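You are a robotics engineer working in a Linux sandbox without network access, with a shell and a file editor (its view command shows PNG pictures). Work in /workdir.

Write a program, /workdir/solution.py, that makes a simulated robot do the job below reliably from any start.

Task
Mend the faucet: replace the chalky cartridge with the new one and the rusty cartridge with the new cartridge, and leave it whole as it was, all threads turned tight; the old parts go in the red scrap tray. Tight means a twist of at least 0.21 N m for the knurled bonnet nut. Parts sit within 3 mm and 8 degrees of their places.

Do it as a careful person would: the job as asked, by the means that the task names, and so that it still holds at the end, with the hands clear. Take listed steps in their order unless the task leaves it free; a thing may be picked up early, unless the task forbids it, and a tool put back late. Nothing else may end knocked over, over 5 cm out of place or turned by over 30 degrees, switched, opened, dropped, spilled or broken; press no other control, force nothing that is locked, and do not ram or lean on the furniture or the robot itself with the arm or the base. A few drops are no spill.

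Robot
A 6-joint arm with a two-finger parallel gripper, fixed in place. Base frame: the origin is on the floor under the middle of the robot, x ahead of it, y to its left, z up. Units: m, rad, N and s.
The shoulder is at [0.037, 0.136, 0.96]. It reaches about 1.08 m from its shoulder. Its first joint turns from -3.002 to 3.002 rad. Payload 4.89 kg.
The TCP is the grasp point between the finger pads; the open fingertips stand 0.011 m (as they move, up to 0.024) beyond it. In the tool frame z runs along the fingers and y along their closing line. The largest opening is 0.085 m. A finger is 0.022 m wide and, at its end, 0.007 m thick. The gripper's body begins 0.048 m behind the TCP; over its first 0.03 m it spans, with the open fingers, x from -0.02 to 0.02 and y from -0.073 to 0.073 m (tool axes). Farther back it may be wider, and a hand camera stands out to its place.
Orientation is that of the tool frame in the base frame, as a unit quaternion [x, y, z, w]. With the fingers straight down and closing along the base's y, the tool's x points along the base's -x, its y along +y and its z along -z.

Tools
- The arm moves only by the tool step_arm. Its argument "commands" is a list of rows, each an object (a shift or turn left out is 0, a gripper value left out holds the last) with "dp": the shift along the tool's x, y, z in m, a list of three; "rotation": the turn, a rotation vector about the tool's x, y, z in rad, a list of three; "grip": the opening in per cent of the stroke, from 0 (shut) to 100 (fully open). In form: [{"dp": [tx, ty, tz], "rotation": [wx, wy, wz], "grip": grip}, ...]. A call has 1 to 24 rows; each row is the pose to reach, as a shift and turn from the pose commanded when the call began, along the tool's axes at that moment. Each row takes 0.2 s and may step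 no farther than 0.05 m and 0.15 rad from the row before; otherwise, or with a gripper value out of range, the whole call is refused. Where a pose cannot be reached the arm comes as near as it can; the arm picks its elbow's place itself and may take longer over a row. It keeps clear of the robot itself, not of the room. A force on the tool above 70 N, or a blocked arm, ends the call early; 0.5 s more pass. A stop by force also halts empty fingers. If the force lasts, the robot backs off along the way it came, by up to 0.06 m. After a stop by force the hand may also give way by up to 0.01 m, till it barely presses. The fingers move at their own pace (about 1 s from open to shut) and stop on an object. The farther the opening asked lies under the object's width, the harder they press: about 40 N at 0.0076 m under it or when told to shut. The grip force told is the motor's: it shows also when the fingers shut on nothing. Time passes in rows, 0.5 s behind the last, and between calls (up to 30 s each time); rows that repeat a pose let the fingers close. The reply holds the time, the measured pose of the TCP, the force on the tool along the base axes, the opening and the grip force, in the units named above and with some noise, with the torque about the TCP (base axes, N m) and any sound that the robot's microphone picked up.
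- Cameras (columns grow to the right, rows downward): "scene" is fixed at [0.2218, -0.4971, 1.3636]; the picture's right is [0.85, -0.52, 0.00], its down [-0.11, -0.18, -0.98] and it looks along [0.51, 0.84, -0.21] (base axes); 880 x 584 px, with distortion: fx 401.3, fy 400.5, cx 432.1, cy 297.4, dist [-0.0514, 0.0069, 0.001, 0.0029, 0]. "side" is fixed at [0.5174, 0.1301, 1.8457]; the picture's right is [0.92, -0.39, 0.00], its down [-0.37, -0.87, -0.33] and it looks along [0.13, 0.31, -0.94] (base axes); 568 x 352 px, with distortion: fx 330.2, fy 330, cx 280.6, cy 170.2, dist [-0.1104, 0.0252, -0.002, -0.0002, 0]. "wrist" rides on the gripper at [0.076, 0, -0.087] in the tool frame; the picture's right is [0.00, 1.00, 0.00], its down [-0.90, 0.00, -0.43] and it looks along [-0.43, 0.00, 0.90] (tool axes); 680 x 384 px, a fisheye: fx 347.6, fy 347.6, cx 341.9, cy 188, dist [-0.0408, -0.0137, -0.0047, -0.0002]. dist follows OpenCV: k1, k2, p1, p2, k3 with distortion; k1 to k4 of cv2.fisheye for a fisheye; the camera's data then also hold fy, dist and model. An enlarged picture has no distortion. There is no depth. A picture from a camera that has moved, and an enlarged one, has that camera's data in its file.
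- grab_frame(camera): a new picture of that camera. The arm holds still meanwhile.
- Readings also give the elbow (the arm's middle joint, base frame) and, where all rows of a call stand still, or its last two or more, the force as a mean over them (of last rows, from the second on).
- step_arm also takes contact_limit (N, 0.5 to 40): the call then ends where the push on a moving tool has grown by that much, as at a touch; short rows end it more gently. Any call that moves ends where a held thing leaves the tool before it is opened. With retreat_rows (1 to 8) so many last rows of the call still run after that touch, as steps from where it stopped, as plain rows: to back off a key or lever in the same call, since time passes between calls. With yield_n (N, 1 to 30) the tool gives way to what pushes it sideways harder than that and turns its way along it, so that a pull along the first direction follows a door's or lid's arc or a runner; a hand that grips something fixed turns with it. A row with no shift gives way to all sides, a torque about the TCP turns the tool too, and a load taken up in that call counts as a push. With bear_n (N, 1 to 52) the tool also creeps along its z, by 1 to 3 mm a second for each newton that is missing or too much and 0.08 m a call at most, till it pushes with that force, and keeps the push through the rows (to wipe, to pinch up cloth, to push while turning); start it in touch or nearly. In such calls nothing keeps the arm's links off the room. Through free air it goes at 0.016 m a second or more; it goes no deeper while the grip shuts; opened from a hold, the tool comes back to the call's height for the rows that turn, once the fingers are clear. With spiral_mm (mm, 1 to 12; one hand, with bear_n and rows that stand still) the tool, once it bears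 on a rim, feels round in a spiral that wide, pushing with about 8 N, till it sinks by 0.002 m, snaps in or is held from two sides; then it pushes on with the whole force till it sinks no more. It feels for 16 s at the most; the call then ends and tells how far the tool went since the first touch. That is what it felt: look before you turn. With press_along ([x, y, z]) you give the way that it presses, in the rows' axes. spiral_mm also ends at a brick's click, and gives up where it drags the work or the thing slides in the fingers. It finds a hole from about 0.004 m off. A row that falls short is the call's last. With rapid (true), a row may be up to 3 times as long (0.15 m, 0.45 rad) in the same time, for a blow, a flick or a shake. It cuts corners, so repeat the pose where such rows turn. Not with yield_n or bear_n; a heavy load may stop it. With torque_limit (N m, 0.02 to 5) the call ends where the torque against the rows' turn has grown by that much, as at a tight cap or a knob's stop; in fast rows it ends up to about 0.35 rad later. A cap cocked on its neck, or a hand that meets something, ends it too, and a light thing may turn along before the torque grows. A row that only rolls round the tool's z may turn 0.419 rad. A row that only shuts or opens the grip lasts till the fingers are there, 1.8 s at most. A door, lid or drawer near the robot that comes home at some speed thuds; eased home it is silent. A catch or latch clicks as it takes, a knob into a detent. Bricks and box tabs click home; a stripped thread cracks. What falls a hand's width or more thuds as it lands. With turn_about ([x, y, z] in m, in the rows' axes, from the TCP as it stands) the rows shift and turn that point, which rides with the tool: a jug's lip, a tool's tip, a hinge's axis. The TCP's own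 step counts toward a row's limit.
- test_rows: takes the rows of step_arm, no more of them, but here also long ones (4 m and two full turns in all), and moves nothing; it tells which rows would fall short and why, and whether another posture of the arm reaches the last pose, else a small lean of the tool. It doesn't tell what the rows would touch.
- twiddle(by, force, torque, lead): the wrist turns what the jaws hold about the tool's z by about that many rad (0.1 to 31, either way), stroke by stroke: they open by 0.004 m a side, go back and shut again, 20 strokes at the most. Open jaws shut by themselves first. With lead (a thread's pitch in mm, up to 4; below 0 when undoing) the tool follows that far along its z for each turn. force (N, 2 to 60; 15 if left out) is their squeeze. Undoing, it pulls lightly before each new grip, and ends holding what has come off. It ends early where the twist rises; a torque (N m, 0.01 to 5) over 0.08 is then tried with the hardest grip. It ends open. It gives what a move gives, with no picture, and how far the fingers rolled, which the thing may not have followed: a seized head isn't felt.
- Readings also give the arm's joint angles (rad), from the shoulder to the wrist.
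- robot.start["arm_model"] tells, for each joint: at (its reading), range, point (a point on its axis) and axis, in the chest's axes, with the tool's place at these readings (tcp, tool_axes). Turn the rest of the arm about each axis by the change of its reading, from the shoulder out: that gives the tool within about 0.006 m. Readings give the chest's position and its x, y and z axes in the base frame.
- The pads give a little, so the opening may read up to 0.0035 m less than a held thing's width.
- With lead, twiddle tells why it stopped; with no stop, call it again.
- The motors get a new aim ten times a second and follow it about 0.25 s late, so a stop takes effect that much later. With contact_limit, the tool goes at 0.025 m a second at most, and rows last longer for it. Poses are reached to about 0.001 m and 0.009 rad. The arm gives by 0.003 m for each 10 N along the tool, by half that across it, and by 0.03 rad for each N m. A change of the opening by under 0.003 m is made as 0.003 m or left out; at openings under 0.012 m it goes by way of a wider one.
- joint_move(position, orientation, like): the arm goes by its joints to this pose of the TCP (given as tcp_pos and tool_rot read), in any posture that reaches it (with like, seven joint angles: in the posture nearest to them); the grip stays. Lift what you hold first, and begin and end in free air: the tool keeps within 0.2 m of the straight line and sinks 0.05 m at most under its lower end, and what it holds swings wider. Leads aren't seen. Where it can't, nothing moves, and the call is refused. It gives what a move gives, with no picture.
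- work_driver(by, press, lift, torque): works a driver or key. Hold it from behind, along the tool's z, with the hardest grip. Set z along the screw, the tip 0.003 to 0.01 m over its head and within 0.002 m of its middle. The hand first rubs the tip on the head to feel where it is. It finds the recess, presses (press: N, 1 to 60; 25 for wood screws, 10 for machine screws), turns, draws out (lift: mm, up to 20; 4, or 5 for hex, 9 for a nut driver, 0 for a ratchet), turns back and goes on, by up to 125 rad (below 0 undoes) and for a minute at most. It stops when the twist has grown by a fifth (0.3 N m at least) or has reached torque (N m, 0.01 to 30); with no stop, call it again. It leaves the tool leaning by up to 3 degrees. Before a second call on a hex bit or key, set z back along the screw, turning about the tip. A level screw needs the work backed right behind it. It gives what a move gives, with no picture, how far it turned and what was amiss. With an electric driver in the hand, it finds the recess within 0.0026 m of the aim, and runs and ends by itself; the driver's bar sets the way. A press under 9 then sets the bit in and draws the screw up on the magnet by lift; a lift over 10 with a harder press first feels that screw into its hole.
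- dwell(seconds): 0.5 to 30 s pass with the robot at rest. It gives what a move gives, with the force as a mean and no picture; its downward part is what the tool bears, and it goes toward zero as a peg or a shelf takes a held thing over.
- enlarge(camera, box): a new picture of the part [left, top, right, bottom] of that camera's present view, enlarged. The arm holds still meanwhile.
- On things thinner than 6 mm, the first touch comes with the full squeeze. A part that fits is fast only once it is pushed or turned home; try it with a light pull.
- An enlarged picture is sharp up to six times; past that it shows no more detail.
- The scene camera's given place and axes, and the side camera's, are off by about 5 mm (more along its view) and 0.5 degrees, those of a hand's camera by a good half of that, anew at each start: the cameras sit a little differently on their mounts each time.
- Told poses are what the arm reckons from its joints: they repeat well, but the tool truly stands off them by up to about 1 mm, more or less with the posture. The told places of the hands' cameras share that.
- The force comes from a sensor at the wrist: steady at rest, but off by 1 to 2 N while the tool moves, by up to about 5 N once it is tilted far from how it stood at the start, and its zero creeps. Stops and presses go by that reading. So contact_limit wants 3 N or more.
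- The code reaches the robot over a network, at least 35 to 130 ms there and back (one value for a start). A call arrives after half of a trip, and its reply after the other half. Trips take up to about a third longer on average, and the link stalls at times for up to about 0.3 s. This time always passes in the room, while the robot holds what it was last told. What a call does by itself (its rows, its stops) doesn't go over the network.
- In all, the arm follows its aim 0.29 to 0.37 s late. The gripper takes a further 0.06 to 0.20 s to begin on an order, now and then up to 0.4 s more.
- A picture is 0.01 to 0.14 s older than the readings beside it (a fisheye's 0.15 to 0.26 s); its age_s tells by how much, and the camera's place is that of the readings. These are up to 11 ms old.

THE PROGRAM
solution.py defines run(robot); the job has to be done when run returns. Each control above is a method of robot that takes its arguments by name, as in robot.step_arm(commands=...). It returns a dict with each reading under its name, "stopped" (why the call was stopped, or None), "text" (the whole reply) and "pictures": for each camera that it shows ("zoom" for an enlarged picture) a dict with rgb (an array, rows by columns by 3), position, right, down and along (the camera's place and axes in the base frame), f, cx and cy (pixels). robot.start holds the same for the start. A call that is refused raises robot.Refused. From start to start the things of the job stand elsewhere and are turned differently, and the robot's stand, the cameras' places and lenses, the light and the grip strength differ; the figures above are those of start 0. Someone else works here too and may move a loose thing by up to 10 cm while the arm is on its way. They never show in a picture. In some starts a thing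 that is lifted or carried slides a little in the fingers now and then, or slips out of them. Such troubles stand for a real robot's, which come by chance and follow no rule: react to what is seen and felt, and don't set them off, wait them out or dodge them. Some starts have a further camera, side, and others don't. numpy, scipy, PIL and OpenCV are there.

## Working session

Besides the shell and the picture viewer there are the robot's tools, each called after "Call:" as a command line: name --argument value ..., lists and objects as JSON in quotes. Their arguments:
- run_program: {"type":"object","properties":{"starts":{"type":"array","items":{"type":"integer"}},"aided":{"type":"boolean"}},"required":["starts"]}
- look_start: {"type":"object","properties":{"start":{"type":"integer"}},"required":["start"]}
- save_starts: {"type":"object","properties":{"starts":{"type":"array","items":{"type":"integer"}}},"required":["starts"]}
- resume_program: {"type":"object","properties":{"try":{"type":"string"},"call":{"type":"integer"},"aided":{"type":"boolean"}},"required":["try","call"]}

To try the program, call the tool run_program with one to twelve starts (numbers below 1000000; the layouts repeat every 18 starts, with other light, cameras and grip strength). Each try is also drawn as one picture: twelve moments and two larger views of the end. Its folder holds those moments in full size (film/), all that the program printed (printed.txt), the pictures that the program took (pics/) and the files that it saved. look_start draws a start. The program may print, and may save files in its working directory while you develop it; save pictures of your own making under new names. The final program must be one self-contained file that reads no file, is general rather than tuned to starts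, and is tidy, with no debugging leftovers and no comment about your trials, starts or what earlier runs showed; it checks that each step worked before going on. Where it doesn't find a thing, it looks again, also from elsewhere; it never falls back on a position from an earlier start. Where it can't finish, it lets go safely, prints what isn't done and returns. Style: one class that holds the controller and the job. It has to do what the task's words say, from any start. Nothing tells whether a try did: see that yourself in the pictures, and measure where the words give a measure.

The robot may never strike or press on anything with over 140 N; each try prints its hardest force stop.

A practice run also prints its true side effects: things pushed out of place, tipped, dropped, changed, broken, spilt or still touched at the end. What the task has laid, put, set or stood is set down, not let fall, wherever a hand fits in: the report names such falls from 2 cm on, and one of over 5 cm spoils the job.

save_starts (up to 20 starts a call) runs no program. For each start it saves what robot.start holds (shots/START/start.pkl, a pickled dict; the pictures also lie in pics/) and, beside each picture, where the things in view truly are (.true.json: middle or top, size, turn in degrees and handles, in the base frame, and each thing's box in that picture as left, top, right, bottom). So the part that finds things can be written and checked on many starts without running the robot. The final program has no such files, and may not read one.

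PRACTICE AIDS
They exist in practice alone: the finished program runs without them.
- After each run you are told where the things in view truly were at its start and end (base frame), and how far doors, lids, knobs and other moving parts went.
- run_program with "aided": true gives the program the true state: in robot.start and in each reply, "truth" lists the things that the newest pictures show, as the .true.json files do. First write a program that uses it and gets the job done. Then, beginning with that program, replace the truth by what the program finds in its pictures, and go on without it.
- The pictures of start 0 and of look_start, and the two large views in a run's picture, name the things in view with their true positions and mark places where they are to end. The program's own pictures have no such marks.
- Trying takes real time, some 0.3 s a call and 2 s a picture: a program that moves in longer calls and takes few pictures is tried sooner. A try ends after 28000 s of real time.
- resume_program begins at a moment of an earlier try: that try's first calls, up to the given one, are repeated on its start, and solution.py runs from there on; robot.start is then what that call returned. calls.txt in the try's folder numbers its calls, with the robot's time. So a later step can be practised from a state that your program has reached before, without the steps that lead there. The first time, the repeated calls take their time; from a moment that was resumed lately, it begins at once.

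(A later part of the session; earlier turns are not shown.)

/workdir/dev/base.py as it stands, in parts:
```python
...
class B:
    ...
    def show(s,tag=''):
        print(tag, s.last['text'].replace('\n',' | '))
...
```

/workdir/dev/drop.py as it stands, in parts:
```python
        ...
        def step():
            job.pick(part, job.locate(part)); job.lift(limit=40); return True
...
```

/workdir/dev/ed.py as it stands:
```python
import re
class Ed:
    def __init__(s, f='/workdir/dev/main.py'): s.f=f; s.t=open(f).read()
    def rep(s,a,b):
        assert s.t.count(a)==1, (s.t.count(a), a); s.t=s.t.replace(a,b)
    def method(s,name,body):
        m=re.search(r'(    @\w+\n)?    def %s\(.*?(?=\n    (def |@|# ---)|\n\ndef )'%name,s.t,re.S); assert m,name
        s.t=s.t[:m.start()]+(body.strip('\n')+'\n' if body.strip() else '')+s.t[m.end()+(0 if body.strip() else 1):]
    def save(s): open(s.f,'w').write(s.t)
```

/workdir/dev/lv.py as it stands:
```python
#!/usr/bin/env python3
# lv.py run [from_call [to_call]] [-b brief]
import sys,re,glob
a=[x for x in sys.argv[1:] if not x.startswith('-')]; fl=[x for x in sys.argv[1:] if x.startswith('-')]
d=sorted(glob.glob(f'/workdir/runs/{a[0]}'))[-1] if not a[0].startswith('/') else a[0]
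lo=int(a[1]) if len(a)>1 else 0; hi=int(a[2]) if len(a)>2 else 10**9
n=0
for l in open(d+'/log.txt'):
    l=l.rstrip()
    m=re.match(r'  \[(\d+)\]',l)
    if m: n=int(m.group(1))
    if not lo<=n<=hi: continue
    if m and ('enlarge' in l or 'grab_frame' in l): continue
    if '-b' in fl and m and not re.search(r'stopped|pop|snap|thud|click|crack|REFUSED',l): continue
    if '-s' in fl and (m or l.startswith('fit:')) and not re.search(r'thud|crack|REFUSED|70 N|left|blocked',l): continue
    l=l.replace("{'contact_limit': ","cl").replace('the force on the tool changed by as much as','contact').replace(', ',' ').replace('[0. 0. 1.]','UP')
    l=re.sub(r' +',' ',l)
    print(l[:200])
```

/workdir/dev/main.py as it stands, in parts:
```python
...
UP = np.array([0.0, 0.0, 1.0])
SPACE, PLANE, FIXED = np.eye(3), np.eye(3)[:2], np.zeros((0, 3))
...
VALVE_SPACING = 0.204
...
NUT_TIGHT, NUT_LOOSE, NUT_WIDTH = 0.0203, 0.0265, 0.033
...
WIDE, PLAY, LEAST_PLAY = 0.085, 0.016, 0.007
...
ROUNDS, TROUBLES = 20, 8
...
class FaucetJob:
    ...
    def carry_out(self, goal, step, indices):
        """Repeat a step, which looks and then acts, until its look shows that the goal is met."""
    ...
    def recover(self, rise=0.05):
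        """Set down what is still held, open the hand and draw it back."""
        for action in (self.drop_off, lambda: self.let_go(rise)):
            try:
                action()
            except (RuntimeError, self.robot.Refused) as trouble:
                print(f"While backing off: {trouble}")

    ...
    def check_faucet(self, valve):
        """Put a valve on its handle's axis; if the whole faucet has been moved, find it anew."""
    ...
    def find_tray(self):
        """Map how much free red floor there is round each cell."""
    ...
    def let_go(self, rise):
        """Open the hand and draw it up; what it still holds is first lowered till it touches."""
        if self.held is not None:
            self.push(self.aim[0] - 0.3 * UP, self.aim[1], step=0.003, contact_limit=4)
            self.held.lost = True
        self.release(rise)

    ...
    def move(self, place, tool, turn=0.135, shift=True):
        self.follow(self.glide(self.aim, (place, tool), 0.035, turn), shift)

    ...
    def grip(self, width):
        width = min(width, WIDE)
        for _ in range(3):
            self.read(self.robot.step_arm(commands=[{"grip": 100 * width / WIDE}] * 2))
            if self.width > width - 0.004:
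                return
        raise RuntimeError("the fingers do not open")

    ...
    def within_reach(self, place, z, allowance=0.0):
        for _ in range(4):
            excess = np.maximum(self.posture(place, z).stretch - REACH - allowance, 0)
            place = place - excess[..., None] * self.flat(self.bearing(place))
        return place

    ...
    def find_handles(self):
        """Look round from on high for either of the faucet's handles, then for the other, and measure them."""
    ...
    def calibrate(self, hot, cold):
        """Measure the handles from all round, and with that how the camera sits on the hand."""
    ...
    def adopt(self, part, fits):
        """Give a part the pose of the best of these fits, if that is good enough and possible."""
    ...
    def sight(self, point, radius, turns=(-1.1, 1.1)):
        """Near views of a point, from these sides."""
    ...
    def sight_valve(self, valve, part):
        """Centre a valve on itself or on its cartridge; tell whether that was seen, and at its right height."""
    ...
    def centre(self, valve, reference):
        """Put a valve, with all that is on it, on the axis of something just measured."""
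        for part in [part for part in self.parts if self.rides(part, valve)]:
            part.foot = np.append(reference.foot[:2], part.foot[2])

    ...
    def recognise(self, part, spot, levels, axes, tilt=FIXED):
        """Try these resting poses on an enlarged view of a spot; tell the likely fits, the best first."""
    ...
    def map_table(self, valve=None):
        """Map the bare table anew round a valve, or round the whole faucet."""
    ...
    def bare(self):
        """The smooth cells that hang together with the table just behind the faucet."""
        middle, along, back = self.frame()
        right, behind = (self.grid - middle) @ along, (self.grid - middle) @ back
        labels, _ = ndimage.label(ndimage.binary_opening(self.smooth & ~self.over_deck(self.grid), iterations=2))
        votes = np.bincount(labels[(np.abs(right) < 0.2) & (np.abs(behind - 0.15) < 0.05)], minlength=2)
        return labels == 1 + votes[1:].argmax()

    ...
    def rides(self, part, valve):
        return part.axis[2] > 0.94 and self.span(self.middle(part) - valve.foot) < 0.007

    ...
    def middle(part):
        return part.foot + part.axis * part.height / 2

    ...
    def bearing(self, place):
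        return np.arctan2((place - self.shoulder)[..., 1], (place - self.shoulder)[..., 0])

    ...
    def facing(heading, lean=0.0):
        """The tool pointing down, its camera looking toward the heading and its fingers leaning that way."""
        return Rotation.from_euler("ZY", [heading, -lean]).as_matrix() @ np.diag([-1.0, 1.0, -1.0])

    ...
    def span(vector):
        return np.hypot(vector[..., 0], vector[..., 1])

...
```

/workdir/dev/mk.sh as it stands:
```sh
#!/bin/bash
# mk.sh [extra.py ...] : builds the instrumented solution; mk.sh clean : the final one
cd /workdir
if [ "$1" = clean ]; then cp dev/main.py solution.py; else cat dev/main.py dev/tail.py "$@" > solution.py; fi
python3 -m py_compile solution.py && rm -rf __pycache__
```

```bash
cd /workdir/dev; python3 - <<'E'
from ed import Ed
e=Ed()
e.rep("ROUNDS, TROUBLES = 20, 8","ROUNDS, TROUBLES = 30, 12")
e.rep("        self.recover(rise=0.15)\n","        self.attempt(self.drop_off, lambda: self.let_go(rise=0.15))\n")
e.method('carry_out','''    def carry_out(self, goal, step, indices):
        """Repeat a step, which looks and then acts, until its look shows that the goal is met."""
        troubles = 0
        for _ in range(ROUNDS):
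            try:
                if step(*(self.valves[index] for index in indices)):
                    return True
            except (RuntimeError, self.robot.Refused) as trouble:
                print(f"Trouble while trying to {goal}: {trouble}")
                self.attempt(self.drop_off, self.let_go)
                troubles += 1
                if troubles == TROUBLES:
                    break
                if troubles % 2 == 0:
                    self.attempt(self.survey)
        return False
''')
e.method('recover','''    def attempt(self, *actions):
        """Try each of these remedies, whatever became of the one before."""
        for action in actions:
            try:
                action()
            except (RuntimeError, self.robot.Refused) as trouble:
                print(f"Trouble while recovering: {trouble}")
''')
e.rep("    def let_go(self, rise):","    def let_go(self, rise=0.05):")
e.method('sight_valve','''    def sight_valve(self, valve, part):
        """Centre a valve on itself or on a part on it; tell whether that was seen, and at its right height."""
        foot = valve.foot + (NUT_TIGHT if part is valve.nut else 0.0) * UP
        views = self.sight(foot + 0.7 * part.height * UP, 0.022 + max(part.radius, 0.013))
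        fits = [self.fit(part, views, foot, UP, PLANE if part is valve else SPACE, reach=reach)
                for reach in (0.005, 0.015)]
        fit = max(fits, key=lambda fit: fit.merit)
        if fit.quality < 0.4 or abs(fit.foot[2] - foot[2]) > 0.004:
            return False
        self.centre(valve, fit)
        valve.sighted = True
        return True

    def survey(self):
        """Measure both valves anew by the outermost part on each, in case the faucet has been pushed."""
        for valve in self.valves:
            parts = [part for part in (valve.handle, valve.nut, valve.new, valve) if part and not part.lost]
            self.sight_valve(valve, next(part for part in parts if self.rides(part, valve)))
''')
e.save()
E
cat > look.py <<'E'
def scenario(job, px):
    job.carry_out('faucet', job.find_faucet, ()); print('faucet', [v.foot.round(4) for v in job.valves])
    job.carry_out('spares', job.find_spares, ()); print('spares', [(s.foot.round(3), s.axis.round(2)) for s in job.spares])
    job.find_tray(); print('tray', round(job.tray.max(), 3), job.grid[np.unravel_index(job.tray.argmax(), job.tray.shape)][:2].round(3))
    job.map_table(); print('bare', job.bare().sum())
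    job.survey(); print('survey', [v.foot.round(4) for v in job.valves])
E
./mk.sh dev/look.py; awk 'length>120' main.py
```

```text
(no output)
```

Call:
run_program --starts '[15,303,309,312,321,315,311,317,322,319,320,308]' --aided true

```text
start 15: the program ran to its end; ended at 121 s after 76 calls; force stops 0; side effects: none; picture: runs/026_start15/film.png
truly, at the start (base frame, m): demonstration faucet middle [0.383, 0.676, 0.849], turned -49.0 degrees; new cartridge middle [0.176, 0.908, 0.804], turned 47.0 degrees; new cartridge middle [0.127, 0.905, 0.804], turned 135.0 degrees; hot handle middle [0.316, 0.753, 0.86], turned -49.0 degrees; cold handle middle [0.45, 0.599, 0.86], turned -49.0 degrees; scrap top [0.563, 0.44, 0.764], turned -36.0 degrees; red scrap tray middle [0.563, 0.44, 0.772], turned -36.0 degrees; blue parts tray middle [0.629, 0.665, 0.77], turned -43.0 degrees
truly, at the end (base frame, m): demonstration faucet middle [0.383, 0.676, 0.849], turned -49.0 degrees; new cartridge middle [0.176, 0.908, 0.804], turned 47.0 degrees; new cartridge middle [0.127, 0.905, 0.804], turned 135.0 degrees; hot handle middle [0.316, 0.753, 0.86], turned -49.0 degrees; cold handle middle [0.45, 0.599, 0.86], turned -49.0 degrees; scrap top [0.563, 0.44, 0.764], turned -36.0 degrees; red scrap tray middle [0.563, 0.44, 0.772], turned -36.0 degrees; blue parts tray middle [0.629, 0.665, 0.77], turned -43.0 degrees; outlet tailpiece middle [0.434, 0.897, 0.791], turned -159.0 degrees; wooden dowel middle [0.742, 0.707, 0.764], turned -39.0 degrees; outlet union nut middle [0.427, 0.914, 0.791], turned 21.0 degrees; red desk sign middle [0.654, 0.896, 0.807], turned -61.0 degrees; grey tailpiece middle [0.813, 0.474, 0.82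], turned 135.0 degrees; grey union nut middle [0.813, 0.474, 0.801], turned -45.0 degrees; clear check valve middle [0.405, 0.971, 0.791], turned 21.0 degrees; grey pipe union middle [0.813, 0.474, 0.782], turned -45.0 degrees
truly, parts that move: desk sign back leaf turns from -20 (shut) to 0 (open) degrees: 0 at the start, 0 to 0 on the way, 0 at the end
[25] faucet [array([0.3177, 0.7522, 0.8248]), array([0.451 , 0.598 , 0.8247])]
[55] spares [(array([0.178, 0.908, 0.773]), array([0., 0., 1.])), (array([0.129, 0.905, 0.773]), array([0., 0., 1.]))]
[58] tray 0.063 [0.558 0.445]
[64] bare 79485
[76] survey [array([0.3177, 0.7523, 0.8248]), array([0.451 , 0.5978, 0.8247])]

start 303: the program ran to its end; ended at 118 s after 78 calls; force stops 0; side effects: none; picture: runs/026_start303/film.png
truly, at the start (base frame, m): demonstration faucet middle [0.384, 0.676, 0.849], turned -49.0 degrees; new cartridge middle [0.177, 0.908, 0.804], turned 47.0 degrees; new cartridge middle [0.127, 0.905, 0.804], turned 135.0 degrees; hot handle middle [0.317, 0.753, 0.86], turned -49.0 degrees; cold handle middle [0.45, 0.598, 0.86], turned -49.0 degrees; scrap top [0.563, 0.44, 0.764], turned -36.0 degrees
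truly, at the end (base frame, m): demonstration faucet middle [0.384, 0.676, 0.849], turned -49.0 degrees; new cartridge middle [0.177, 0.908, 0.804], turned 47.0 degrees; new cartridge middle [0.127, 0.905, 0.804], turned 135.0 degrees; hot handle middle [0.317, 0.753, 0.86], turned -49.0 degrees; cold handle middle [0.45, 0.598, 0.86], turned -49.0 degrees; scrap top [0.563, 0.44, 0.764], turned -36.0 degrees; red scrap tray middle [0.563, 0.44, 0.772], turned -36.0 degrees; blue parts tray middle [0.629, 0.665, 0.77], turned -43.0 degrees; outlet tailpiece middle [0.434, 0.897, 0.791], turned -159.0 degrees; wooden dowel middle [0.742, 0.707, 0.764], turned -39.0 degrees; outlet union nut middle [0.428, 0.914, 0.791], turned 21.0 degrees; red desk sign middle [0.654, 0.895, 0.807], turned -61.0 degrees; grey tailpiece middle [0.813, 0.474, 0.82], turned 135.0 degrees; grey union nut middle [0.813, 0.474, 0.801], turned -45.0 degrees; grey pipe union middle [0.813, 0.474, 0.782], turned -45.0 degrees; clear check valve middle [0.406, 0.971, 0.791], turned 21.0 degrees
truly, parts that move: desk sign back leaf turns from -20 (shut) to 0 (open) degrees: 0 at the start, 0 to 0 on the way, 0 at the end; kit box left back ear turns from 90 (shut) to 0 (open) degrees: -0 at the start, -0 to -0 on the way, -0 at the end; kit box left side turns from 90 (shut) to 0 (open) degrees: -0 at the start, -0 to -0 on the way, -0 at the end; kit box left front ear turns from 90 (shut) to 0 (open) degrees: -0 at the start, -0 to -0 on the way, -0 at the end
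[25] faucet [array([0.3168, 0.7526, 0.8249]), array([0.4503, 0.5986, 0.8252])]
[57] spares [(array([0.177, 0.908, 0.773]), array([0., 0., 1.])), (array([0.127, 0.905, 0.773]), array([0., 0., 1.]))]
[60] tray 0.063 [0.558 0.446]
[66] bare 81326
[78] survey [array([0.317 , 0.7525, 0.8249]), array([0.4507, 0.5986, 0.8252])]

start 309: the program ran to its end; ended at 120 s after 79 calls; force stops 0; side effects: none; picture: runs/026_start309/film.png
truly, at the start (base frame, m): demonstration faucet middle [0.274, 0.626, 0.849], turned -45.0 degrees; new cartridge middle [0.114, 0.771, 0.804], turned -63.0 degrees; new cartridge middle [0.035, 0.78, 0.804], turned -169.0 degrees; hot handle middle [0.202, 0.698, 0.86], turned -45.0 degrees; cold handle middle [0.347, 0.555, 0.86], turned -45.0 degrees; scrap top [0.495, 0.398, 0.764], turned -50.0 degrees; red scrap tray middle [0.495, 0.398, 0.772], turned -50.0 degrees; grey tailpiece middle [0.742, 0.403, 0.82], turned 135.0 degrees; grey union nut middle [0.742, 0.403, 0.801], turned -45.0 degrees; grey pipe union middle [0.742, 0.403, 0.782], turned -45.0 degrees; blue parts tray middle [0.559, 0.594, 0.77], turned -43.0 degrees
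truly, at the end (base frame, m): demonstration faucet middle [0.274, 0.626, 0.849], turned -45.0 degrees; new cartridge middle [0.114, 0.771, 0.804], turned -63.0 degrees; new cartridge middle [0.035, 0.78, 0.804], turned -169.0 degrees; hot handle middle [0.202, 0.698, 0.86], turned -45.0 degrees; cold handle middle [0.347, 0.555, 0.86], turned -45.0 degrees; scrap top [0.495, 0.398, 0.764], turned -50.0 degrees; red scrap tray middle [0.495, 0.398, 0.772], turned -50.0 degrees; blue parts tray middle [0.559, 0.594, 0.77], turned -43.0 degrees; outlet tailpiece middle [0.364, 0.826, 0.791], turned -159.0 degrees; outlet union nut middle [0.357, 0.843, 0.791], turned 21.0 degrees; clear check valve middle [0.335, 0.9, 0.791], turned 21.0 degrees; wooden dowel middle [0.672, 0.636, 0.764], turned -39.0 degrees; red desk sign middle [0.583, 0.825, 0.807], turned -61.0 degrees; desk sign back leaf middle [0.601, 0.835, 0.807], turned to 0.0 degrees (shut -20.0, open 0.0); plywood cartridge holder middle [0.067, 0.807, 0.772], turned -60.0 degrees; grey tailpiece middle [0.742, 0.403, 0.82], turned 135.0 degrees
truly, parts that move: desk sign back leaf turns from -20 (shut) to 0 (open) degrees: 0 at the start, 0 to 0 on the way, 0 at the end
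[26] faucet [array([0.2016, 0.6979, 0.8242]), array([0.3468, 0.5549, 0.8244])]
[58] spares [(array([0.114, 0.771, 0.772]), array([0., 0., 1.])), (array([0.034, 0.78 , 0.772]), array([0., 0., 1.]))]
[61] tray 0.064 [0.496 0.402]
[67] bare 83616
[79] survey [array([0.2016, 0.6979, 0.8242]), array([0.3469, 0.5548, 0.8244])]

start 312: the program ran to its end; ended at 124 s after 80 calls; force stops 0; side effects: none; picture: runs/026_start312/film.png
truly, at the start (base frame, m): demonstration faucet middle [0.349, 0.678, 0.849], turned -43.0 degrees; new cartridge middle [0.206, 0.949, 0.772], turned -33.0 degrees; new cartridge middle [0.176, 0.809, 0.804], turned -114.0 degrees; hot handle middle [0.274, 0.747, 0.86], turned -43.0 degrees; cold handle middle [0.424, 0.609, 0.86], turned -43.0 degrees; scrap top [0.547, 0.438, 0.764], turned -57.0 degrees; red scrap tray middle [0.547, 0.438, 0.772], turned -57.0 degrees; blue parts tray middle [0.629, 0.665, 0.77], turned -43.0 degrees; grey tailpiece middle [0.813, 0.474, 0.82], turned 135.0 degrees; grey union nut middle [0.813, 0.474, 0.801], turned -45.0 degrees; grey pipe union middle [0.813, 0.474, 0.782], turned -45.0 degrees
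truly, at the end (base frame, m): demonstration faucet middle [0.349, 0.678, 0.849], turned -43.0 degrees; new cartridge middle [0.206, 0.949, 0.772], turned -33.0 degrees; new cartridge middle [0.176, 0.809, 0.804], turned -114.0 degrees; hot handle middle [0.274, 0.747, 0.86], turned -43.0 degrees; cold handle middle [0.424, 0.609, 0.86], turned -43.0 degrees; scrap top [0.547, 0.438, 0.764], turned -57.0 degrees; red scrap tray middle [0.547, 0.438, 0.772], turned -57.0 degrees; blue parts tray middle [0.629, 0.665, 0.77], turned -43.0 degrees; outlet tailpiece middle [0.434, 0.897, 0.791], turned -159.0 degrees; outlet union nut middle [0.428, 0.914, 0.791], turned 21.0 degrees; wooden dowel middle [0.742, 0.707, 0.764], turned -39.0 degrees; clear check valve middle [0.406, 0.971, 0.791], turned 21.0 degrees; red desk sign middle [0.654, 0.895, 0.807], turned -61.0 degrees; desk sign back leaf middle [0.672, 0.905, 0.807], turned to 0.0 degrees (shut -20.0, open 0.0); grey tailpiece middle [0.813, 0.474, 0.82], turned 135.0 degrees; plywood cartridge holder middle [0.155, 0.867, 0.772], turned -49.0 degrees
truly, parts that move: desk sign back leaf turns from -20 (shut) to 0 (open) degrees: 0 at the start, 0 to 0 on the way, 0 at the end
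[25] faucet [array([0.2734, 0.7475, 0.825 ]), array([0.4236, 0.6094, 0.8251])]
[59] spares [(array([0.175, 0.81 , 0.773]), array([0., 0., 1.])), (array([0.183, 0.926, 0.771]), array([0.68, 0.73, 0.07]))]
[62] tray 0.063 [0.549 0.442]
[68] bare 80555
[80] survey [array([0.2736, 0.7475, 0.825 ]), array([0.4236, 0.6094, 0.8251])]

start 321: the program ran to its end; ended at 120 s after 76 calls; force stops 0; side effects: none; picture: runs/026_start321/film.png
truly, at the start (base frame, m): demonstration faucet middle [0.384, 0.676, 0.849], turned -49.0 degrees; new cartridge middle [0.177, 0.908, 0.804], turned 47.0 degrees; new cartridge middle [0.127, 0.905, 0.804], turned 135.0 degrees; hot handle middle [0.317, 0.753, 0.86], turned -49.0 degrees; cold handle middle [0.45, 0.598, 0.86], turned -49.0 degrees; scrap top [0.563, 0.44, 0.764], turned -36.0 degrees; red scrap tray middle [0.563, 0.44, 0.772], turned -36.0 degrees; blue parts tray middle [0.629, 0.665, 0.77], turned -43.0 degrees
truly, at the end (base frame, m): demonstration faucet middle [0.384, 0.676, 0.849], turned -49.0 degrees; new cartridge middle [0.177, 0.908, 0.804], turned 47.0 degrees; new cartridge middle [0.127, 0.905, 0.804], turned 135.0 degrees; hot handle middle [0.317, 0.753, 0.86], turned -49.0 degrees; cold handle middle [0.45, 0.598, 0.86], turned -49.0 degrees; scrap top [0.563, 0.44, 0.764], turned -36.0 degrees; red scrap tray middle [0.563, 0.44, 0.772], turned -36.0 degrees; blue parts tray middle [0.629, 0.665, 0.77], turned -43.0 degrees; outlet tailpiece middle [0.434, 0.897, 0.791], turned -159.0 degrees; wooden dowel middle [0.742, 0.707, 0.764], turned -39.0 degrees; outlet union nut middle [0.428, 0.914, 0.791], turned 21.0 degrees; red desk sign middle [0.654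, 0.895, 0.807], turned -61.0 degrees; grey tailpiece middle [0.813, 0.474, 0.82], turned 135.0 degrees; grey union nut middle [0.813, 0.474, 0.801], turned -45.0 degrees; grey pipe union middle [0.813, 0.474, 0.782], turned -45.0 degrees; clear check valve middle [0.406, 0.971, 0.791], turned 21.0 degrees
truly, parts that move: desk sign back leaf turns from -20 (shut) to 0 (open) degrees: 0 at the start, 0 to 0 on the way, 0 at the end; kit box left back ear turns from 90 (shut) to 0 (open) degrees: -0 at the start, -0 to -0 on the way, -0 at the end; kit box left side turns from 90 (shut) to 0 (open) degrees: -0 at the start, -0 to -0 on the way, -0 at the end; kit box left front ear turns from 90 (shut) to 0 (open) degrees: -0 at the start, -0 to -0 on the way, -0 at the end
[25] faucet [array([0.3168, 0.7522, 0.8256]), array([0.4502, 0.5982, 0.8254])]
[55] spares [(array([0.177, 0.908, 0.773]), array([0., 0., 1.])), (array([0.127, 0.905, 0.773]), array([0., 0., 1.]))]
[58] tray 0.063 [0.577 0.431]
[64] bare 82232
[76] survey [array([0.3168, 0.7521, 0.8256]), array([0.4503, 0.5982, 0.8254])]

start 315: the program ran to its end; ended at 125 s after 80 calls; force stops 0; side effects: none; picture: runs/026_start315/film.png
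truly, at the start (base frame, m): demonstration faucet middle [0.339, 0.659, 0.849], turned -54.0 degrees; new cartridge middle [0.2, 0.877, 0.804], turned -27.0 degrees; new cartridge middle [0.065, 0.939, 0.772], turned -109.0 degrees; hot handle middle [0.278, 0.741, 0.86], turned -54.0 degrees; cold handle middle [0.4, 0.577, 0.86], turned -54.0 degrees; scrap top [0.541, 0.464, 0.764], turned -70.0 degrees; red scrap tray middle [0.541, 0.464, 0.772], turned -70.0 degrees
truly, at the end (base frame, m): demonstration faucet middle [0.339, 0.659, 0.849], turned -54.0 degrees; new cartridge middle [0.2, 0.877, 0.804], turned -27.0 degrees; new cartridge middle [0.065, 0.939, 0.772], turned -109.0 degrees; hot handle middle [0.278, 0.741, 0.86], turned -54.0 degrees; cold handle middle [0.4, 0.577, 0.86], turned -54.0 degrees; scrap top [0.541, 0.464, 0.764], turned -70.0 degrees; red scrap tray middle [0.541, 0.464, 0.772], turned -70.0 degrees; blue parts tray middle [0.629, 0.665, 0.77], turned -43.0 degrees; outlet tailpiece middle [0.434, 0.897, 0.791], turned -159.0 degrees; outlet union nut middle [0.428, 0.914, 0.791], turned 21.0 degrees; wooden dowel middle [0.742, 0.707, 0.764], turned -39.0 degrees; clear check valve middle [0.406, 0.971, 0.791], turned 21.0 degrees; plywood cartridge holder middle [0.182, 0.876, 0.772], turned -42.0 degrees; red desk sign middle [0.654, 0.895, 0.807], turned -61.0 degrees; grey tailpiece middle [0.813, 0.474, 0.82], turned 135.0 degrees; grey union nut middle [0.813, 0.474, 0.801], turned -45.0 degrees
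truly, parts that move: kit box lid flap turns from 90 (shut) to 0 (open) degrees: -0 at the start, -0 to -0 on the way, -0 at the end; desk sign back leaf turns from -20 (shut) to 0 (open) degrees: 0 at the start, 0 to 0 on the way, 0 at the end
[25] faucet [array([0.2777, 0.741 , 0.8236]), array([0.3987, 0.5769, 0.824 ])]
[59] spares [(array([0.199, 0.877, 0.772]), array([0., 0., 1.])), (array([0.088, 0.918, 0.77 ]), array([-0.74,  0.66,  0.06]))]
[62] tray 0.064 [0.544 0.473]
[68] bare 71633
[80] survey [array([0.2776, 0.7407, 0.8236]), array([0.3988, 0.5766, 0.824 ])]

start 311: the program ran to its end; ended at 135 s after 84 calls; force stops 0; side effects: none; picture: runs/026_start311/film.png
truly, at the start (base frame, m): demonstration faucet middle [0.663, 0.341, 0.849], turned -27.0 degrees; new cartridge middle [0.575, 0.544, 0.772], turned 126.0 degrees; new cartridge middle [0.483, 0.681, 0.772], turned 24.0 degrees; hot handle middle [0.572, 0.387, 0.86], turned -27.0 degrees; cold handle middle [0.754, 0.295, 0.86], turned -27.0 degrees; scrap top [0.857, 0.12, 0.764], turned -39.0 degrees; plywood cartridge holder middle [0.453, 0.571, 0.772], turned -56.0 degrees
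truly, at the end (base frame, m): demonstration faucet middle [0.663, 0.341, 0.849], turned -27.0 degrees; new cartridge middle [0.575, 0.544, 0.772], turned 126.0 degrees; new cartridge middle [0.483, 0.681, 0.772], turned 24.0 degrees; hot handle middle [0.572, 0.387, 0.86], turned -27.0 degrees; cold handle middle [0.754, 0.295, 0.86], turned -27.0 degrees; scrap top [0.857, 0.12, 0.764], turned -39.0 degrees; red scrap tray middle [0.857, 0.12, 0.772], turned -39.0 degrees; blue parts tray middle [0.948, 0.346, 0.77], turned -43.0 degrees; outlet tailpiece middle [0.753, 0.578, 0.791], turned -159.0 degrees; outlet union nut middle [0.746, 0.596, 0.791], turned 21.0 degrees; wooden dowel middle [1.061, 0.389, 0.764], turned -39.0 degrees; clear check valve middle [0.724, 0.653, 0.791], turned 21.0 degrees; red desk sign middle [0.972, 0.577, 0.807], turned -61.0 degrees; desk sign back leaf middle [0.99, 0.587, 0.807], turned to 0.0 degrees (shut -20.0, open 0.0); grey tailpiece middle [1.131, 0.156, 0.82], turned 135.0 degrees; grey union nut middle [1.131, 0.156, 0.801], turned -45.0 degrees
truly, parts that move: desk sign back leaf turns from -20 (shut) to 0 (open) degrees: 0 at the start, 0 to 0 on the way, 0 at the end
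[31] faucet [array([0.5717, 0.3876, 0.8247]), array([0.7537, 0.2954, 0.8252])]
[62] spares [(array([0.459, 0.658, 0.77 ]), array([0.72, 0.69, 0.08])), (array([0.549, 0.524, 0.77 ]), array([0.79, 0.6 , 0.07]))]
[66] tray 0.063 [0.851 0.125]
[72] bare 69779
[84] survey [array([0.5719, 0.3874, 0.8247]), array([0.7538, 0.2955, 0.8252])]

start 317: the program ran to its end; ended at 124 s after 79 calls; force stops 0; side effects: none; picture: runs/026_start317/film.png
truly, at the start (base frame, m): demonstration faucet middle [0.332, 0.592, 0.849], turned -37.0 degrees; new cartridge middle [0.119, 0.856, 0.804], turned 75.0 degrees; new cartridge middle [0.221, 0.8, 0.804], turned -10.0 degrees; hot handle middle [0.25, 0.652, 0.86], turned -37.0 degrees; cold handle middle [0.414, 0.531, 0.86], turned -37.0 degrees; scrap top [0.556, 0.393, 0.764], turned -23.0 degrees; red scrap tray middle [0.556, 0.393, 0.772], turned -23.0 degrees
truly, at the end (base frame, m): demonstration faucet middle [0.332, 0.592, 0.849], turned -37.0 degrees; new cartridge middle [0.119, 0.856, 0.804], turned 75.0 degrees; new cartridge middle [0.221, 0.8, 0.804], turned -10.0 degrees; hot handle middle [0.25, 0.652, 0.86], turned -37.0 degrees; cold handle middle [0.414, 0.531, 0.86], turned -37.0 degrees; scrap top [0.556, 0.393, 0.764], turned -23.0 degrees; red scrap tray middle [0.556, 0.393, 0.772], turned -23.0 degrees; blue parts tray middle [0.629, 0.594, 0.77], turned -43.0 degrees; outlet tailpiece middle [0.434, 0.826, 0.791], turned -159.0 degrees; outlet union nut middle [0.428, 0.843, 0.791], turned 21.0 degrees; wooden dowel middle [0.742, 0.636, 0.764], turned -39.0 degrees; clear check valve middle [0.406, 0.9, 0.791], turned 21.0 degrees; red desk sign middle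 [0.654, 0.825, 0.807], turned -61.0 degrees; desk sign back leaf middle [0.672, 0.835, 0.807], turned to 0.0 degrees (shut -20.0, open 0.0); grey tailpiece middle [0.813, 0.403, 0.82], turned 135.0 degrees; grey union nut middle [0.813, 0.403, 0.801], turned -45.0 degrees
truly, parts that move: desk sign back leaf turns from -20 (shut) to 0 (open) degrees: 0 at the start, 0 to 0 on the way, 0 at the end; kit box left side turns from 90 (shut) to 0 (open) degrees: -0 at the start, -0 to -0 on the way, -0 at the end
[25] faucet [array([0.2515, 0.6518, 0.825 ]), array([0.4151, 0.5298, 0.8251])]
[57] spares [(array([0.223, 0.8  , 0.773]), array([0., 0., 1.])), (array([0.121, 0.856, 0.773]), array([0., 0., 1.]))]
[61] tray 0.063 [0.547 0.397]
[67] bare 77522
[79] survey [array([0.2513, 0.6518, 0.825 ]), array([0.4151, 0.53  , 0.8251])]

start 322: the program ran to its end; ended at 126 s after 88 calls; force stops 0; side effects: none; picture: runs/026_start322/film.png
truly, at the start (base frame, m): demonstration faucet middle [0.331, 0.534, 0.849], turned -58.0 degrees; new cartridge middle [0.124, 0.873, 0.772], turned 160.0 degrees; new cartridge middle [0.117, 0.719, 0.804], turned 159.0 degrees; hot handle middle [0.277, 0.62, 0.86], turned -58.0 degrees; cold handle middle [0.384, 0.447, 0.86], turned -58.0 degrees; scrap top [0.563, 0.32, 0.764], turned -47.0 degrees; red scrap tray middle [0.563, 0.32, 0.772], turned -47.0 degrees; grey tailpiece middle [0.813, 0.332, 0.82], turned 135.0 degrees; grey union nut middle [0.813, 0.332, 0.801], turned -45.0 degrees; grey pipe union middle [0.813, 0.332, 0.782], turned -45.0 degrees; spare tailpiece o-ring middle [0.873, 0.258, 0.791], turned -45.0 degrees; spare tailpiece middle [0.873, 0.258, 0.776], turned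 -45.0 degrees; spare union nut middle [0.93, 0.209, 0.774], turned -45.0 degrees
truly, at the end (base frame, m): demonstration faucet middle [0.331, 0.534, 0.849], turned -58.0 degrees; new cartridge middle [0.124, 0.873, 0.772], turned 160.0 degrees; new cartridge middle [0.117, 0.719, 0.804], turned 159.0 degrees; hot handle middle [0.277, 0.62, 0.86], turned -58.0 degrees; cold handle middle [0.384, 0.447, 0.86], turned -58.0 degrees; scrap top [0.563, 0.32, 0.764], turned -47.0 degrees; red scrap tray middle [0.563, 0.32, 0.772], turned -47.0 degrees; blue parts tray middle [0.629, 0.523, 0.77], turned -43.0 degrees; outlet tailpiece middle [0.434, 0.755, 0.791], turned -159.0 degrees; outlet union nut middle [0.428, 0.772, 0.791], turned 21.0 degrees; clear check valve middle [0.406, 0.83, 0.791], turned 21.0 degrees; wooden dowel middle [0.742, 0.566, 0.764], turned -39.0 degrees; red desk sign middle [0.654, 0.754, 0.807], turned -61.0 degrees
truly, parts that move: desk sign back leaf turns from -20 (shut) to 0 (open) degrees: 0 at the start, 0 to 0 on the way, 0 at the end
[33] faucet [array([0.2769, 0.6194, 0.8237]), array([0.3838, 0.446 , 0.823 ])]
[66] spares [(array([0.117, 0.718, 0.771]), array([0., 0., 1.])), (array([0.114, 0.842, 0.769]), array([0.32, 0.94, 0.08]))]
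[70] tray 0.054 [0.546 0.333]
[76] bare 81014
[88] survey [array([0.2769, 0.6195, 0.8237]), array([0.3837, 0.446 , 0.823 ])]

start 319: the program ran to its end; ended at 119 s after 78 calls; force stops 0; side effects: none; picture: runs/026_start319/film.png
truly, at the start (base frame, m): demonstration faucet middle [0.453, 0.587, 0.849], turned -50.0 degrees; new cartridge middle [0.255, 0.784, 0.804], turned 61.0 degrees; new cartridge middle [0.225, 0.73, 0.804], turned -41.0 degrees; hot handle middle [0.388, 0.665, 0.86], turned -50.0 degrees; cold handle middle [0.518, 0.508, 0.86], turned -50.0 degrees; scrap top [0.652, 0.32, 0.764], turned -43.0 degrees; red scrap tray middle [0.652, 0.32, 0.772], turned -43.0 degrees
truly, at the end (base frame, m): demonstration faucet middle [0.453, 0.587, 0.849], turned -50.0 degrees; new cartridge middle [0.255, 0.784, 0.804], turned 61.0 degrees; new cartridge middle [0.225, 0.73, 0.804], turned -41.0 degrees; hot handle middle [0.388, 0.665, 0.86], turned -50.0 degrees; cold handle middle [0.518, 0.508, 0.86], turned -50.0 degrees; scrap top [0.652, 0.32, 0.764], turned -43.0 degrees; red scrap tray middle [0.652, 0.32, 0.772], turned -43.0 degrees; blue parts tray middle [0.735, 0.559, 0.77], turned -43.0 degrees; outlet tailpiece middle [0.541, 0.79, 0.791], turned -159.0 degrees; outlet union nut middle [0.534, 0.808, 0.791], turned 21.0 degrees; wooden dowel middle [0.849, 0.601, 0.764], turned -39.0 degrees; clear check valve middle [0.512, 0.865, 0.791], turned 21.0 degrees; red desk sign middle [0.76, 0.789, 0.807], turned -61.0 degrees; desk sign back leaf middle [0.778, 0.799, 0.807], turned to 0.0 degrees (shut -20.0, open 0.0); plywood cartridge holder middle [0.245, 0.767, 0.772], turned -14.0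 degrees; grey tailpiece middle [0.919, 0.368, 0.82], turned 135.0 degrees
truly, parts that move: desk sign back leaf turns from -20 (shut) to 0 (open) degrees: 0 at the start, 0 to 0 on the way, 0 at the end; kit box left back ear turns from 90 (shut) to 0 (open) degrees: -0 at the start, -0 to -0 on the way, -0 at the end; kit box left side turns from 90 (shut) to 0 (open) degrees: -0 at the start, -0 to -0 on the way, -0 at the end
[25] faucet [array([0.3876, 0.6655, 0.8249]), array([0.5185, 0.5089, 0.8251])]
[57] spares [(array([0.224, 0.731, 0.773]), array([0., 0., 1.])), (array([0.255, 0.785, 0.773]), array([0., 0., 1.]))]
[60] tray 0.064 [0.647 0.329]
[66] bare 81082
[78] survey [array([0.3877, 0.6656, 0.8249]), array([0.5183, 0.509 , 0.8251])]

start 320: the program ran to its end; ended at 123 s after 78 calls; force stops 0; side effects: none; picture: runs/026_start320/film.png
truly, at the start (base frame, m): demonstration faucet middle [0.74, -0.202, 0.849], turned -93.0 degrees; new cartridge middle [0.679, 0.09, 0.804], turned -156.0 degrees; new cartridge middle [0.741, 0.06, 0.804], turned 125.0 degrees; hot handle middle [0.746, -0.1, 0.86], turned -93.0 degrees; cold handle middle [0.735, -0.304, 0.86], turned -93.0 degrees; scrap top [0.731, -0.493, 0.764], turned -85.0 degrees; plywood cartridge holder middle [0.698, 0.065, 0.772], turned -114.0 degrees
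truly, at the end (base frame, m): demonstration faucet middle [0.74, -0.202, 0.849], turned -93.0 degrees; new cartridge middle [0.679, 0.09, 0.804], turned -156.0 degrees; new cartridge middle [0.741, 0.06, 0.804], turned 125.0 degrees; hot handle middle [0.746, -0.1, 0.86], turned -93.0 degrees; cold handle middle [0.735, -0.304, 0.86], turned -93.0 degrees; scrap top [0.731, -0.493, 0.764], turned -85.0 degrees; red scrap tray middle [0.731, -0.493, 0.772], turned -85.0 degrees; blue parts tray middle [0.915, -0.425, 0.77], turned -88.0 degrees; outlet tailpiece middle [0.941, -0.123, 0.791], turned 156.0 degrees; outlet union nut middle [0.949, -0.106, 0.791], turned -24.0 degrees; clear check valve middle [0.974, -0.05, 0.791], turned -24.0 degrees; wooden dowel middle [1.025, -0.475, 0.764], turned -84.0 degrees; red desk sign middle [1.096, -0.279, 0.807], turned -106.0 degrees; desk sign back leaf middle [1.115, -0.285, 0.807], turned to 0.0 degrees (shut -20.0, open 0.0); plywood cartridge holder middle [0.698, 0.065, 0.772], turned -114.0 degrees; grey tailpiece middle [0.91, -0.69, 0.82], turned 90.0 degrees
truly, parts that move: desk sign back leaf turns from -20 (shut) to 0 (open) degrees: 0 at the start, 0 to 0 on the way, 0 at the end
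[25] faucet [array([ 0.7451, -0.1012,  0.8239]), array([ 0.7342, -0.3044,  0.8238])]
[57] spares [(array([0.678, 0.089, 0.772]), array([0., 0., 1.])), (array([0.74 , 0.059, 0.772]), array([0., 0., 1.]))]
[60] tray 0.063 [ 0.734 -0.491]
[66] bare 64118
[78] survey [array([ 0.745 , -0.101 ,  0.8239]), array([ 0.7342, -0.3045,  0.8238])]

start 308: the program ran to its end; ended at 261 s after 187 calls; force stops 0; side effects: none; picture: runs/026_start308/film.png
truly, at the start (base frame, m): demonstration faucet middle [0.334, 0.672, 0.849], turned -42.0 degrees; new cartridge middle [0.055, 0.888, 0.772], turned -21.0 degrees; new cartridge middle [0.153, 0.913, 0.804], turned 80.0 degrees; hot handle middle [0.258, 0.741, 0.86], turned -42.0 degrees; cold handle middle [0.409, 0.604, 0.86], turned -42.0 degrees; scrap top [0.529, 0.464, 0.764], turned -48.0 degrees; red scrap tray middle [0.529, 0.464, 0.772], turned -48.0 degrees; grey tailpiece middle [0.813, 0.474, 0.82], turned 135.0 degrees; grey union nut middle [0.813, 0.474, 0.801], turned -45.0 degrees
truly, at the end (base frame, m): demonstration faucet middle [0.334, 0.672, 0.849], turned -42.0 degrees; new cartridge middle [0.055, 0.888, 0.772], turned -21.0 degrees; new cartridge middle [0.153, 0.913, 0.804], turned 80.0 degrees; hot handle middle [0.258, 0.741, 0.86], turned -42.0 degrees; cold handle middle [0.409, 0.604, 0.86], turned -42.0 degrees; scrap top [0.529, 0.464, 0.764], turned -48.0 degrees; red scrap tray middle [0.529, 0.464, 0.772], turned -48.0 degrees; blue parts tray middle [0.629, 0.665, 0.77], turned -43.0 degrees; outlet tailpiece middle [0.434, 0.897, 0.791], turned -159.0 degrees; outlet union nut middle [0.428, 0.914, 0.791], turned 21.0 degrees; wooden dowel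 middle [0.742, 0.707, 0.764], turned -39.0 degrees; clear check valve middle [0.406, 0.971, 0.791], turned 21.0 degrees; red desk sign middle [0.654, 0.895, 0.807], turned -61.0 degrees; desk sign back leaf middle [0.672, 0.905, 0.807], turned to 0.0 degrees (shut -20.0, open 0.0); grey tailpiece middle [0.813, 0.474, 0.82], turned 135.0 degrees; grey union nut middle [0.813, 0.474, 0.801], turned -45.0 degrees
truly, parts that move: desk sign back leaf turns from -20 (shut) to 0 (open) degrees: 0 at the start, 0 to 0 on the way, 0 at the end
[33] faucet: the hot handle is not where it was seen
[98] faucet: the cold handle is not where it was seen
[132] faucet [array([0.259 , 0.7412, 0.8246]), array([0.4098, 0.6041, 0.8242])]
[166] spares [(array([0.154, 0.913, 0.772]), array([0., 0., 1.])), (array([0.078, 0.912, 0.772]), array([-0.69, -0.72,  0.07]))]
[169] tray 0.064 [0.526 0.473]
[175] bare 75307
[187] survey [array([0.259 , 0.7412, 0.8246]), array([0.4099, 0.6041, 0.8242])]
```

```bash
cd /workdir/dev; python3 lv.py 026_start308 0 133 | grep -v "q0\.[0-2]" | grep -v "^ \[" | cut -c1-150 | head -60; grep -h -B2 "^calibrate" ../runs/026_*/log.txt | grep "^fit" | awk '{print $5}' | tr '\n' ' '
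```

```text
TRUTH new cartridge [0.153 0.913 0.804] yaw 80.0 tilt 0
fit: [11] cold handle q0.35 m17 [1.0165 0.4362 0.7392] UP err[ 607.5 -167.8 -85.3]
fit: [12] cold handle q0.91 m222 [0.404 0.6003 0.8301] UP err[-5. -3.7 5.6]
fit: [12] cold handle q0.91 m222 [0.404 0.6003 0.8301] UP err[-5. -3.7 5.6]
fit: [12] cold handle q0.91 m222 [0.404 0.6003 0.8301] UP err[-5. -3.7 5.6]
fit: [12] cold handle q0.44 m50 [0.3888 0.6566 0.7435] UP err[-20.2 52.6 -81. ]
fit: [15] cold handle q0.97 m207 [0.4089 0.5985 0.833 ] UP err[-0.1 -5.5 8.5]
fit: [15] cold handle q0.97 m207 [0.4089 0.5985 0.833 ] UP err[-0.1 -5.5 8.5]
fit: [15] cold handle q0.97 m207 [0.4089 0.5985 0.833 ] UP err[-0.1 -5.5 8.5]
fit: [16] hot handle q0.97 m239 [0.2579 0.736 0.8331] UP err[-0.1 -5. 8.6]
fit: [19] cold handle q0.99 m221 [0.408 0.5971 0.8327] UP err[-1. -6.9 8.2]
PRINT Trouble while trying to faucet: the hot handle is not where it was seen
fit: [45] cold handle q0.74 m157 [0.4012 0.5948 0.8597] UP err[-7.8 -9.2 35.2]
fit: [45] cold handle q0.74 m158 [0.4012 0.5948 0.8597] UP err[-7.8 -9.2 35.2]
fit: [45] cold handle q0.74 m157 [0.4012 0.5948 0.8597] UP err[-7.8 -9.2 35.2]
fit: [45] cold handle q0.48 m66 [0.3875 0.6533 0.7747] UP err[-21.5 49.3 -49.8]
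fit: [48] cold handle q0.66 m115 [0.4141 0.5975 0.8565] UP err[ 5.1 -6.5 32. ]
fit: [48] cold handle q0.66 m115 [0.4141 0.5975 0.8565] UP err[ 5.1 -6.5 32. ]
fit: [48] cold handle q0.66 m115 [0.4141 0.5975 0.8565] UP err[ 5.1 -6.5 32. ]
fit: [49] hot handle q0.69 m140 [0.2603 0.7358 0.8669] UP err[ 2.3 -5.2 42.4]
fit: [52] cold handle q0.99 m215 [0.4078 0.5971 0.8324] UP err[-1.2 -6.9 7.9]
fit: [56] hot handle q0.42 m41 [0.2743 0.7142 0.7614] UP err[ 16.3 -26.8 -63.1]
PRINT Trouble while trying to faucet: the hot handle is not where it was seen
fit: [77] cold handle q0.66 m131 [0.4182 0.6068 0.8445] UP err[ 9.2 2.8 20. ]
fit: [77] cold handle q0.66 m131 [0.4182 0.607 0.8441] UP err[ 9.2 3. 19.6]
fit: [77] cold handle q0.66 m131 [0.4182 0.6069 0.8444] UP err[ 9.2 2.9 19.9]
fit: [77] cold handle q0.47 m64 [0.409 0.6631 0.7605] UP err[ -0. 59.1 -64. ]
fit: [80] cold handle q0.59 m92 [0.418 0.6099 0.831 ] UP err[9. 5.9 6.5]
fit: [80] cold handle q0.60 m96 [0.418 0.61 0.8309] UP err[9. 6. 6.4]
fit: [80] cold handle q0.60 m96 [0.418 0.61 0.8309] UP err[9. 6. 6.4]
fit: [81] hot handle q0.61 m111 [0.2636 0.7475 0.8526] UP err[ 5.6 6.5 28.1]
fit: [84] cold handle q0.42 m40 [0.4248 0.6288 0.766 ] UP err[ 15.8 24.8 -58.5]
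fit: [88] hot handle q0.99 m216 [0.254 0.7462 0.8321] UP err[-4. 5.2 7.6]
fit: [98] hot handle q1.00 m1291 [0.259 0.7412 0.8248] UP err[1. 0.2 0.3]
PRINT Trouble while trying to faucet: the cold handle is not where it was seen
fit: [110] cold handle q0.32 m8 [1.0236 0.444 0.7346] UP err[ 614.6 -160. -89.9]
fit: [111] cold handle q0.90 m217 [0.4087 0.6057 0.8233] UP err[-0.3 1.7 -1.2]
fit: [111] cold handle q0.90 m217 [0.4087 0.6057 0.8233] UP err[-0.3 1.7 -1.2]
fit: [111] cold handle q0.90 m217 [0.4087 0.6057 0.8233] UP err[-0.3 1.7 -1.2]
fit: [111] cold handle q0.43 m47 [0.3935 0.6628 0.7356] UP err[-15.5 58.8 -88.9]
fit: [114] cold handle q0.94 m187 [0.4099 0.6044 0.8243] UP err[ 0.9 0.4 -0.2]
fit: [114] cold handle q0.94 m187 [0.4099 0.6044 0.8243] UP err[ 0.9 0.4 -0.2]
fit: [115] hot handle q0.97 m238 [0.2583 0.7414 0.826 ] UP err[0.3 0.4 1.5]
fit: [118] cold handle q1.00 m216 [0.4075 0.5971 0.8327] UP err[-1.5 -6.9 8.2]
fit: [122] hot handle q0.99 m214 [0.2542 0.7461 0.832 ] UP err[-3.8 5.1 7.5]
fit: [132] hot handle q0.99 m1285 [0.259 0.7412 0.8246] UP err[1. 0.2 0.1]
fit: [132] cold handle q0.99 m426 [0.4099 0.6041 0.8241] UP err[ 0.9 0.1 -0.4]
calibrate: mount [ 1.4404 1.1618 8.8515 -8.8766 0.0008 4.8559] cast [1.0497 1.0134 0.9375]
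PRINT faucet [array([0.259 0.7412 0.8246]) array([0.4098 0.6041 0.8242])]
search new cartridge [0.1494 0.8408 0.8244] UP
q0.99 q0.95 q0.97 q0.97 q0.99 q0.99 q0.98 q0.95 q0.98 q0.96 q0.97 q0.96 q1.00 q0.98 q0.98 q0.96 q0.99 q0.97 q0.98 q0.94 q0.98 q0.96 q0.97 q0.94 
```

```bash
cd /workdir/runs; grep -h "^calibrate" */log.txt | sort -u | python3 -c "
import sys,re,numpy as np
np.set_printoptions(precision=1,suppress=True,linewidth=200)
M=np.array([np.array(re.match(r'calibrate: mount \[(.*?)\]',l)[1].split(),float) for l in sys.stdin])
M=np.unique(M.round(0),axis=0)
print(len(M),M.std(0),np.abs(M).max(0)); print(np.sort(M[:,2]))
"; grep -l "not where it was seen\|do not belong" */log.txt; cd ../dev; python3 lv.py 026_start308 16 34 | cut -c1-150
```

```text
91 [1.9 1.5 3.5 3.8 5.2 7. ] [ 5.  4.  9. 10. 14. 25.]
[-7. -7. -6. -6. -6. -6. -6. -6. -6. -6. -6. -5. -5. -5. -5. -5. -5. -5. -5. -5. -4. -4. -4. -4. -4. -3. -3. -3. -3. -3. -3. -3. -3. -2. -2. -2. -2. -2. -1. -1. -1. -1. -1. -1. -1. -1. -1. -1.  0.
  0.  0.  0.  0.  0.  0.  0.  0.  1.  1.  1.  1.  1.  1.  1.  1.  1.  1.  1.  1.  2.  2.  2.  2.  3.  3.  3.  3.  3.  3.  3.  4.  4.  4.  4.  4.  4.  4.  4.  5.  6.  9.]
015_start1/log.txt
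026_start308/log.txt
fit: [16] hot handle q0.97 m239 [0.2579 0.736 0.8331] UP err[-0.1 -5. 8.6]
 [17] t13 2r g100 p[0.4031 0.5998 1.1016] q6 -0.171 F[0.4 -0.3 -0.2] Tz0.02 w0.0853
 [18] t14 5r p[0.408 0.5977 1.014] q6 -0.199 F[-0.1 -0.1 0.4] Tz0.01 w0.0853
fit: [19] cold handle q0.99 m221 [0.408 0.5971 0.8327] UP err[-1. -6.9 8.2]
 [20] t19 19r p[0.4074 0.5975 0.984] q6 2.005 F[-0.1 0.0 0.0] Tz0.01 w0.0853
 [22] t22 8r p[0.2569 0.7356 0.984] q6 2.124 F[0.1 -0.3 0.0] Tz0.01 w0.0853
fit: [23] hot handle q0.10 m-65 [0.271 0.7238 0.773 ] UP err[ 13. -17.2 -51.5]
 [24] t25 13r p[0.2712 0.7232 1.0139] q6 0.621 F[-0.1 -0.3 -0.3] Tz-0.01 w0.0853
 [26] t29 14r p[0.2709 0.7238 0.9242] q6 -0.977 F[-0.2 -0.2 -0.1] Tz0.01 w0.0853
 [28] t32 14r p[0.2709 0.7238 0.9243] q6 -2.484 F[-0.2 0.0 0.3] Tz0.03 w0.0853
 [30] t37 20r p[0.2786 0.7512 0.9365] q6 -0.141 F[0.4 -0.2 -0.1] Tz-0.01 w0.0853
 [32] t40 8r p[0.2599 0.6865 0.9363] q6 -0.201 F[-0.2 0.0 -0.2] Tz-0.03 w0.0853
fit: [33] hot handle q0.04 m-490 [0.2708 0.7281 0.77 ] UP err[ 12.8 -12.9 -54.5]
PRINT Trouble while trying to faucet: the hot handle is not where it was seen
 [34] t42 4r p[0.255 0.6678 0.9821] q6 -0.208 F[-0.1 0.2 -0.3] Tz-0.04 w0.0853
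```

```bash
cd /workdir/dev; python3 -c "
from PIL import Image; import glob
print({Image.open(f).size for f in glob.glob('../runs/026_start308/pics/*zoom.png')})"; python3 - <<'E'
from ed import Ed
e=Ed()
e.method('calibrate','''    def calibrate(self, hot, cold):
        """Measure the handles from all round, and with that how the camera sits on the hand."""
        self.grip(WIDE)
        cold_views = self.circle(cold, [(0.0, 0.0, 0.11), (-2.2, 0.0, 0.08)])
        hot_views = self.circle(hot, [(-2.3, 0.0, 0.08), (-0.8, 0.0, 0.17), (0.8, 0.0, 0.08), (2.3, 0.0, 0.08),
                                      (0.0, -0.4, 0.1), (0.0, 0.4, 0.1)])
        for handle, views in ((hot, hot_views), (cold, cold_views)):
            foot = np.append(handle.foot[:2], hot.foot[2])
            if not self.adopt(handle, [self.fit(handle, views, foot, UP, reach=0.012, calibrate=handle is hot)]):
                raise RuntimeError(f"the views of the {handle.name} do not agree")
        if abs(self.span(hot.foot - cold.foot) - VALVE_SPACING) > 0.003:
            raise RuntimeError("the handles do not belong together")

    def circle(self, handle, poses):
        """Views of a handle at these turns, leans and distances; it is given the mean of the places that they show."""
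        views, feet = [], []
        for turn, lean, distance in poses:
            tool = self.facing(self.bearing(handle.foot) + turn, lean)
            self.move(self.within_reach(handle.foot + handle.height * UP - distance * tool[:, 2], tool[:, 2]), tool)
            if self.adopt(handle, self.recognise(handle, self.middle(handle), [handle.foot[2]], [UP])):
                views.append(handle.view)
                feet.append(handle.foot)
        if len(views) < 0.6 * len(poses):
            raise RuntimeError(f"the {handle.name} is not where it was seen")
        handle.foot = np.mean(feet, axis=0)
        return views
''')
e.rep('''        start = self.lens.tcp
        self.move(self.within_reach(np.append(self.aim''','''        start, self.mount = self.lens.tcp, np.zeros(6)
        self.move(self.within_reach(np.append(self.aim''')
e.rep('''        for either, handle in zip(self.valves, self.find_handles()):
            self.centre(either, handle)
''','''        known, self.valves, self.parts = (self.valves, self.parts), [], []
        try:
            handles = self.find_handles()
        finally:
            self.valves, self.parts = known
        for either, handle in zip(self.valves, handles):
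            self.centre(either, handle)
''')
e.save()
E
cat > look.py <<'E'
def scenario(job, px):
    job.carry_out('faucet', job.find_faucet, ()); print('faucet', [v.foot.round(4) for v in job.valves], (job.mount*1e3).round(1))
    job.map_table(job.valves[0])
    for p in job.parts: p.foot = p.foot + np.array([0.03, -0.04, 0])
    try: job.check_faucet(job.valves[0])
    except RuntimeError as e: print(e)
    print('again', [v.foot.round(4) for v in job.valves], (job.mount*1e3).round(1))
E
./mk.sh dev/look.py; awk 'length>120' main.py
```

```text
{(680, 680)}
```

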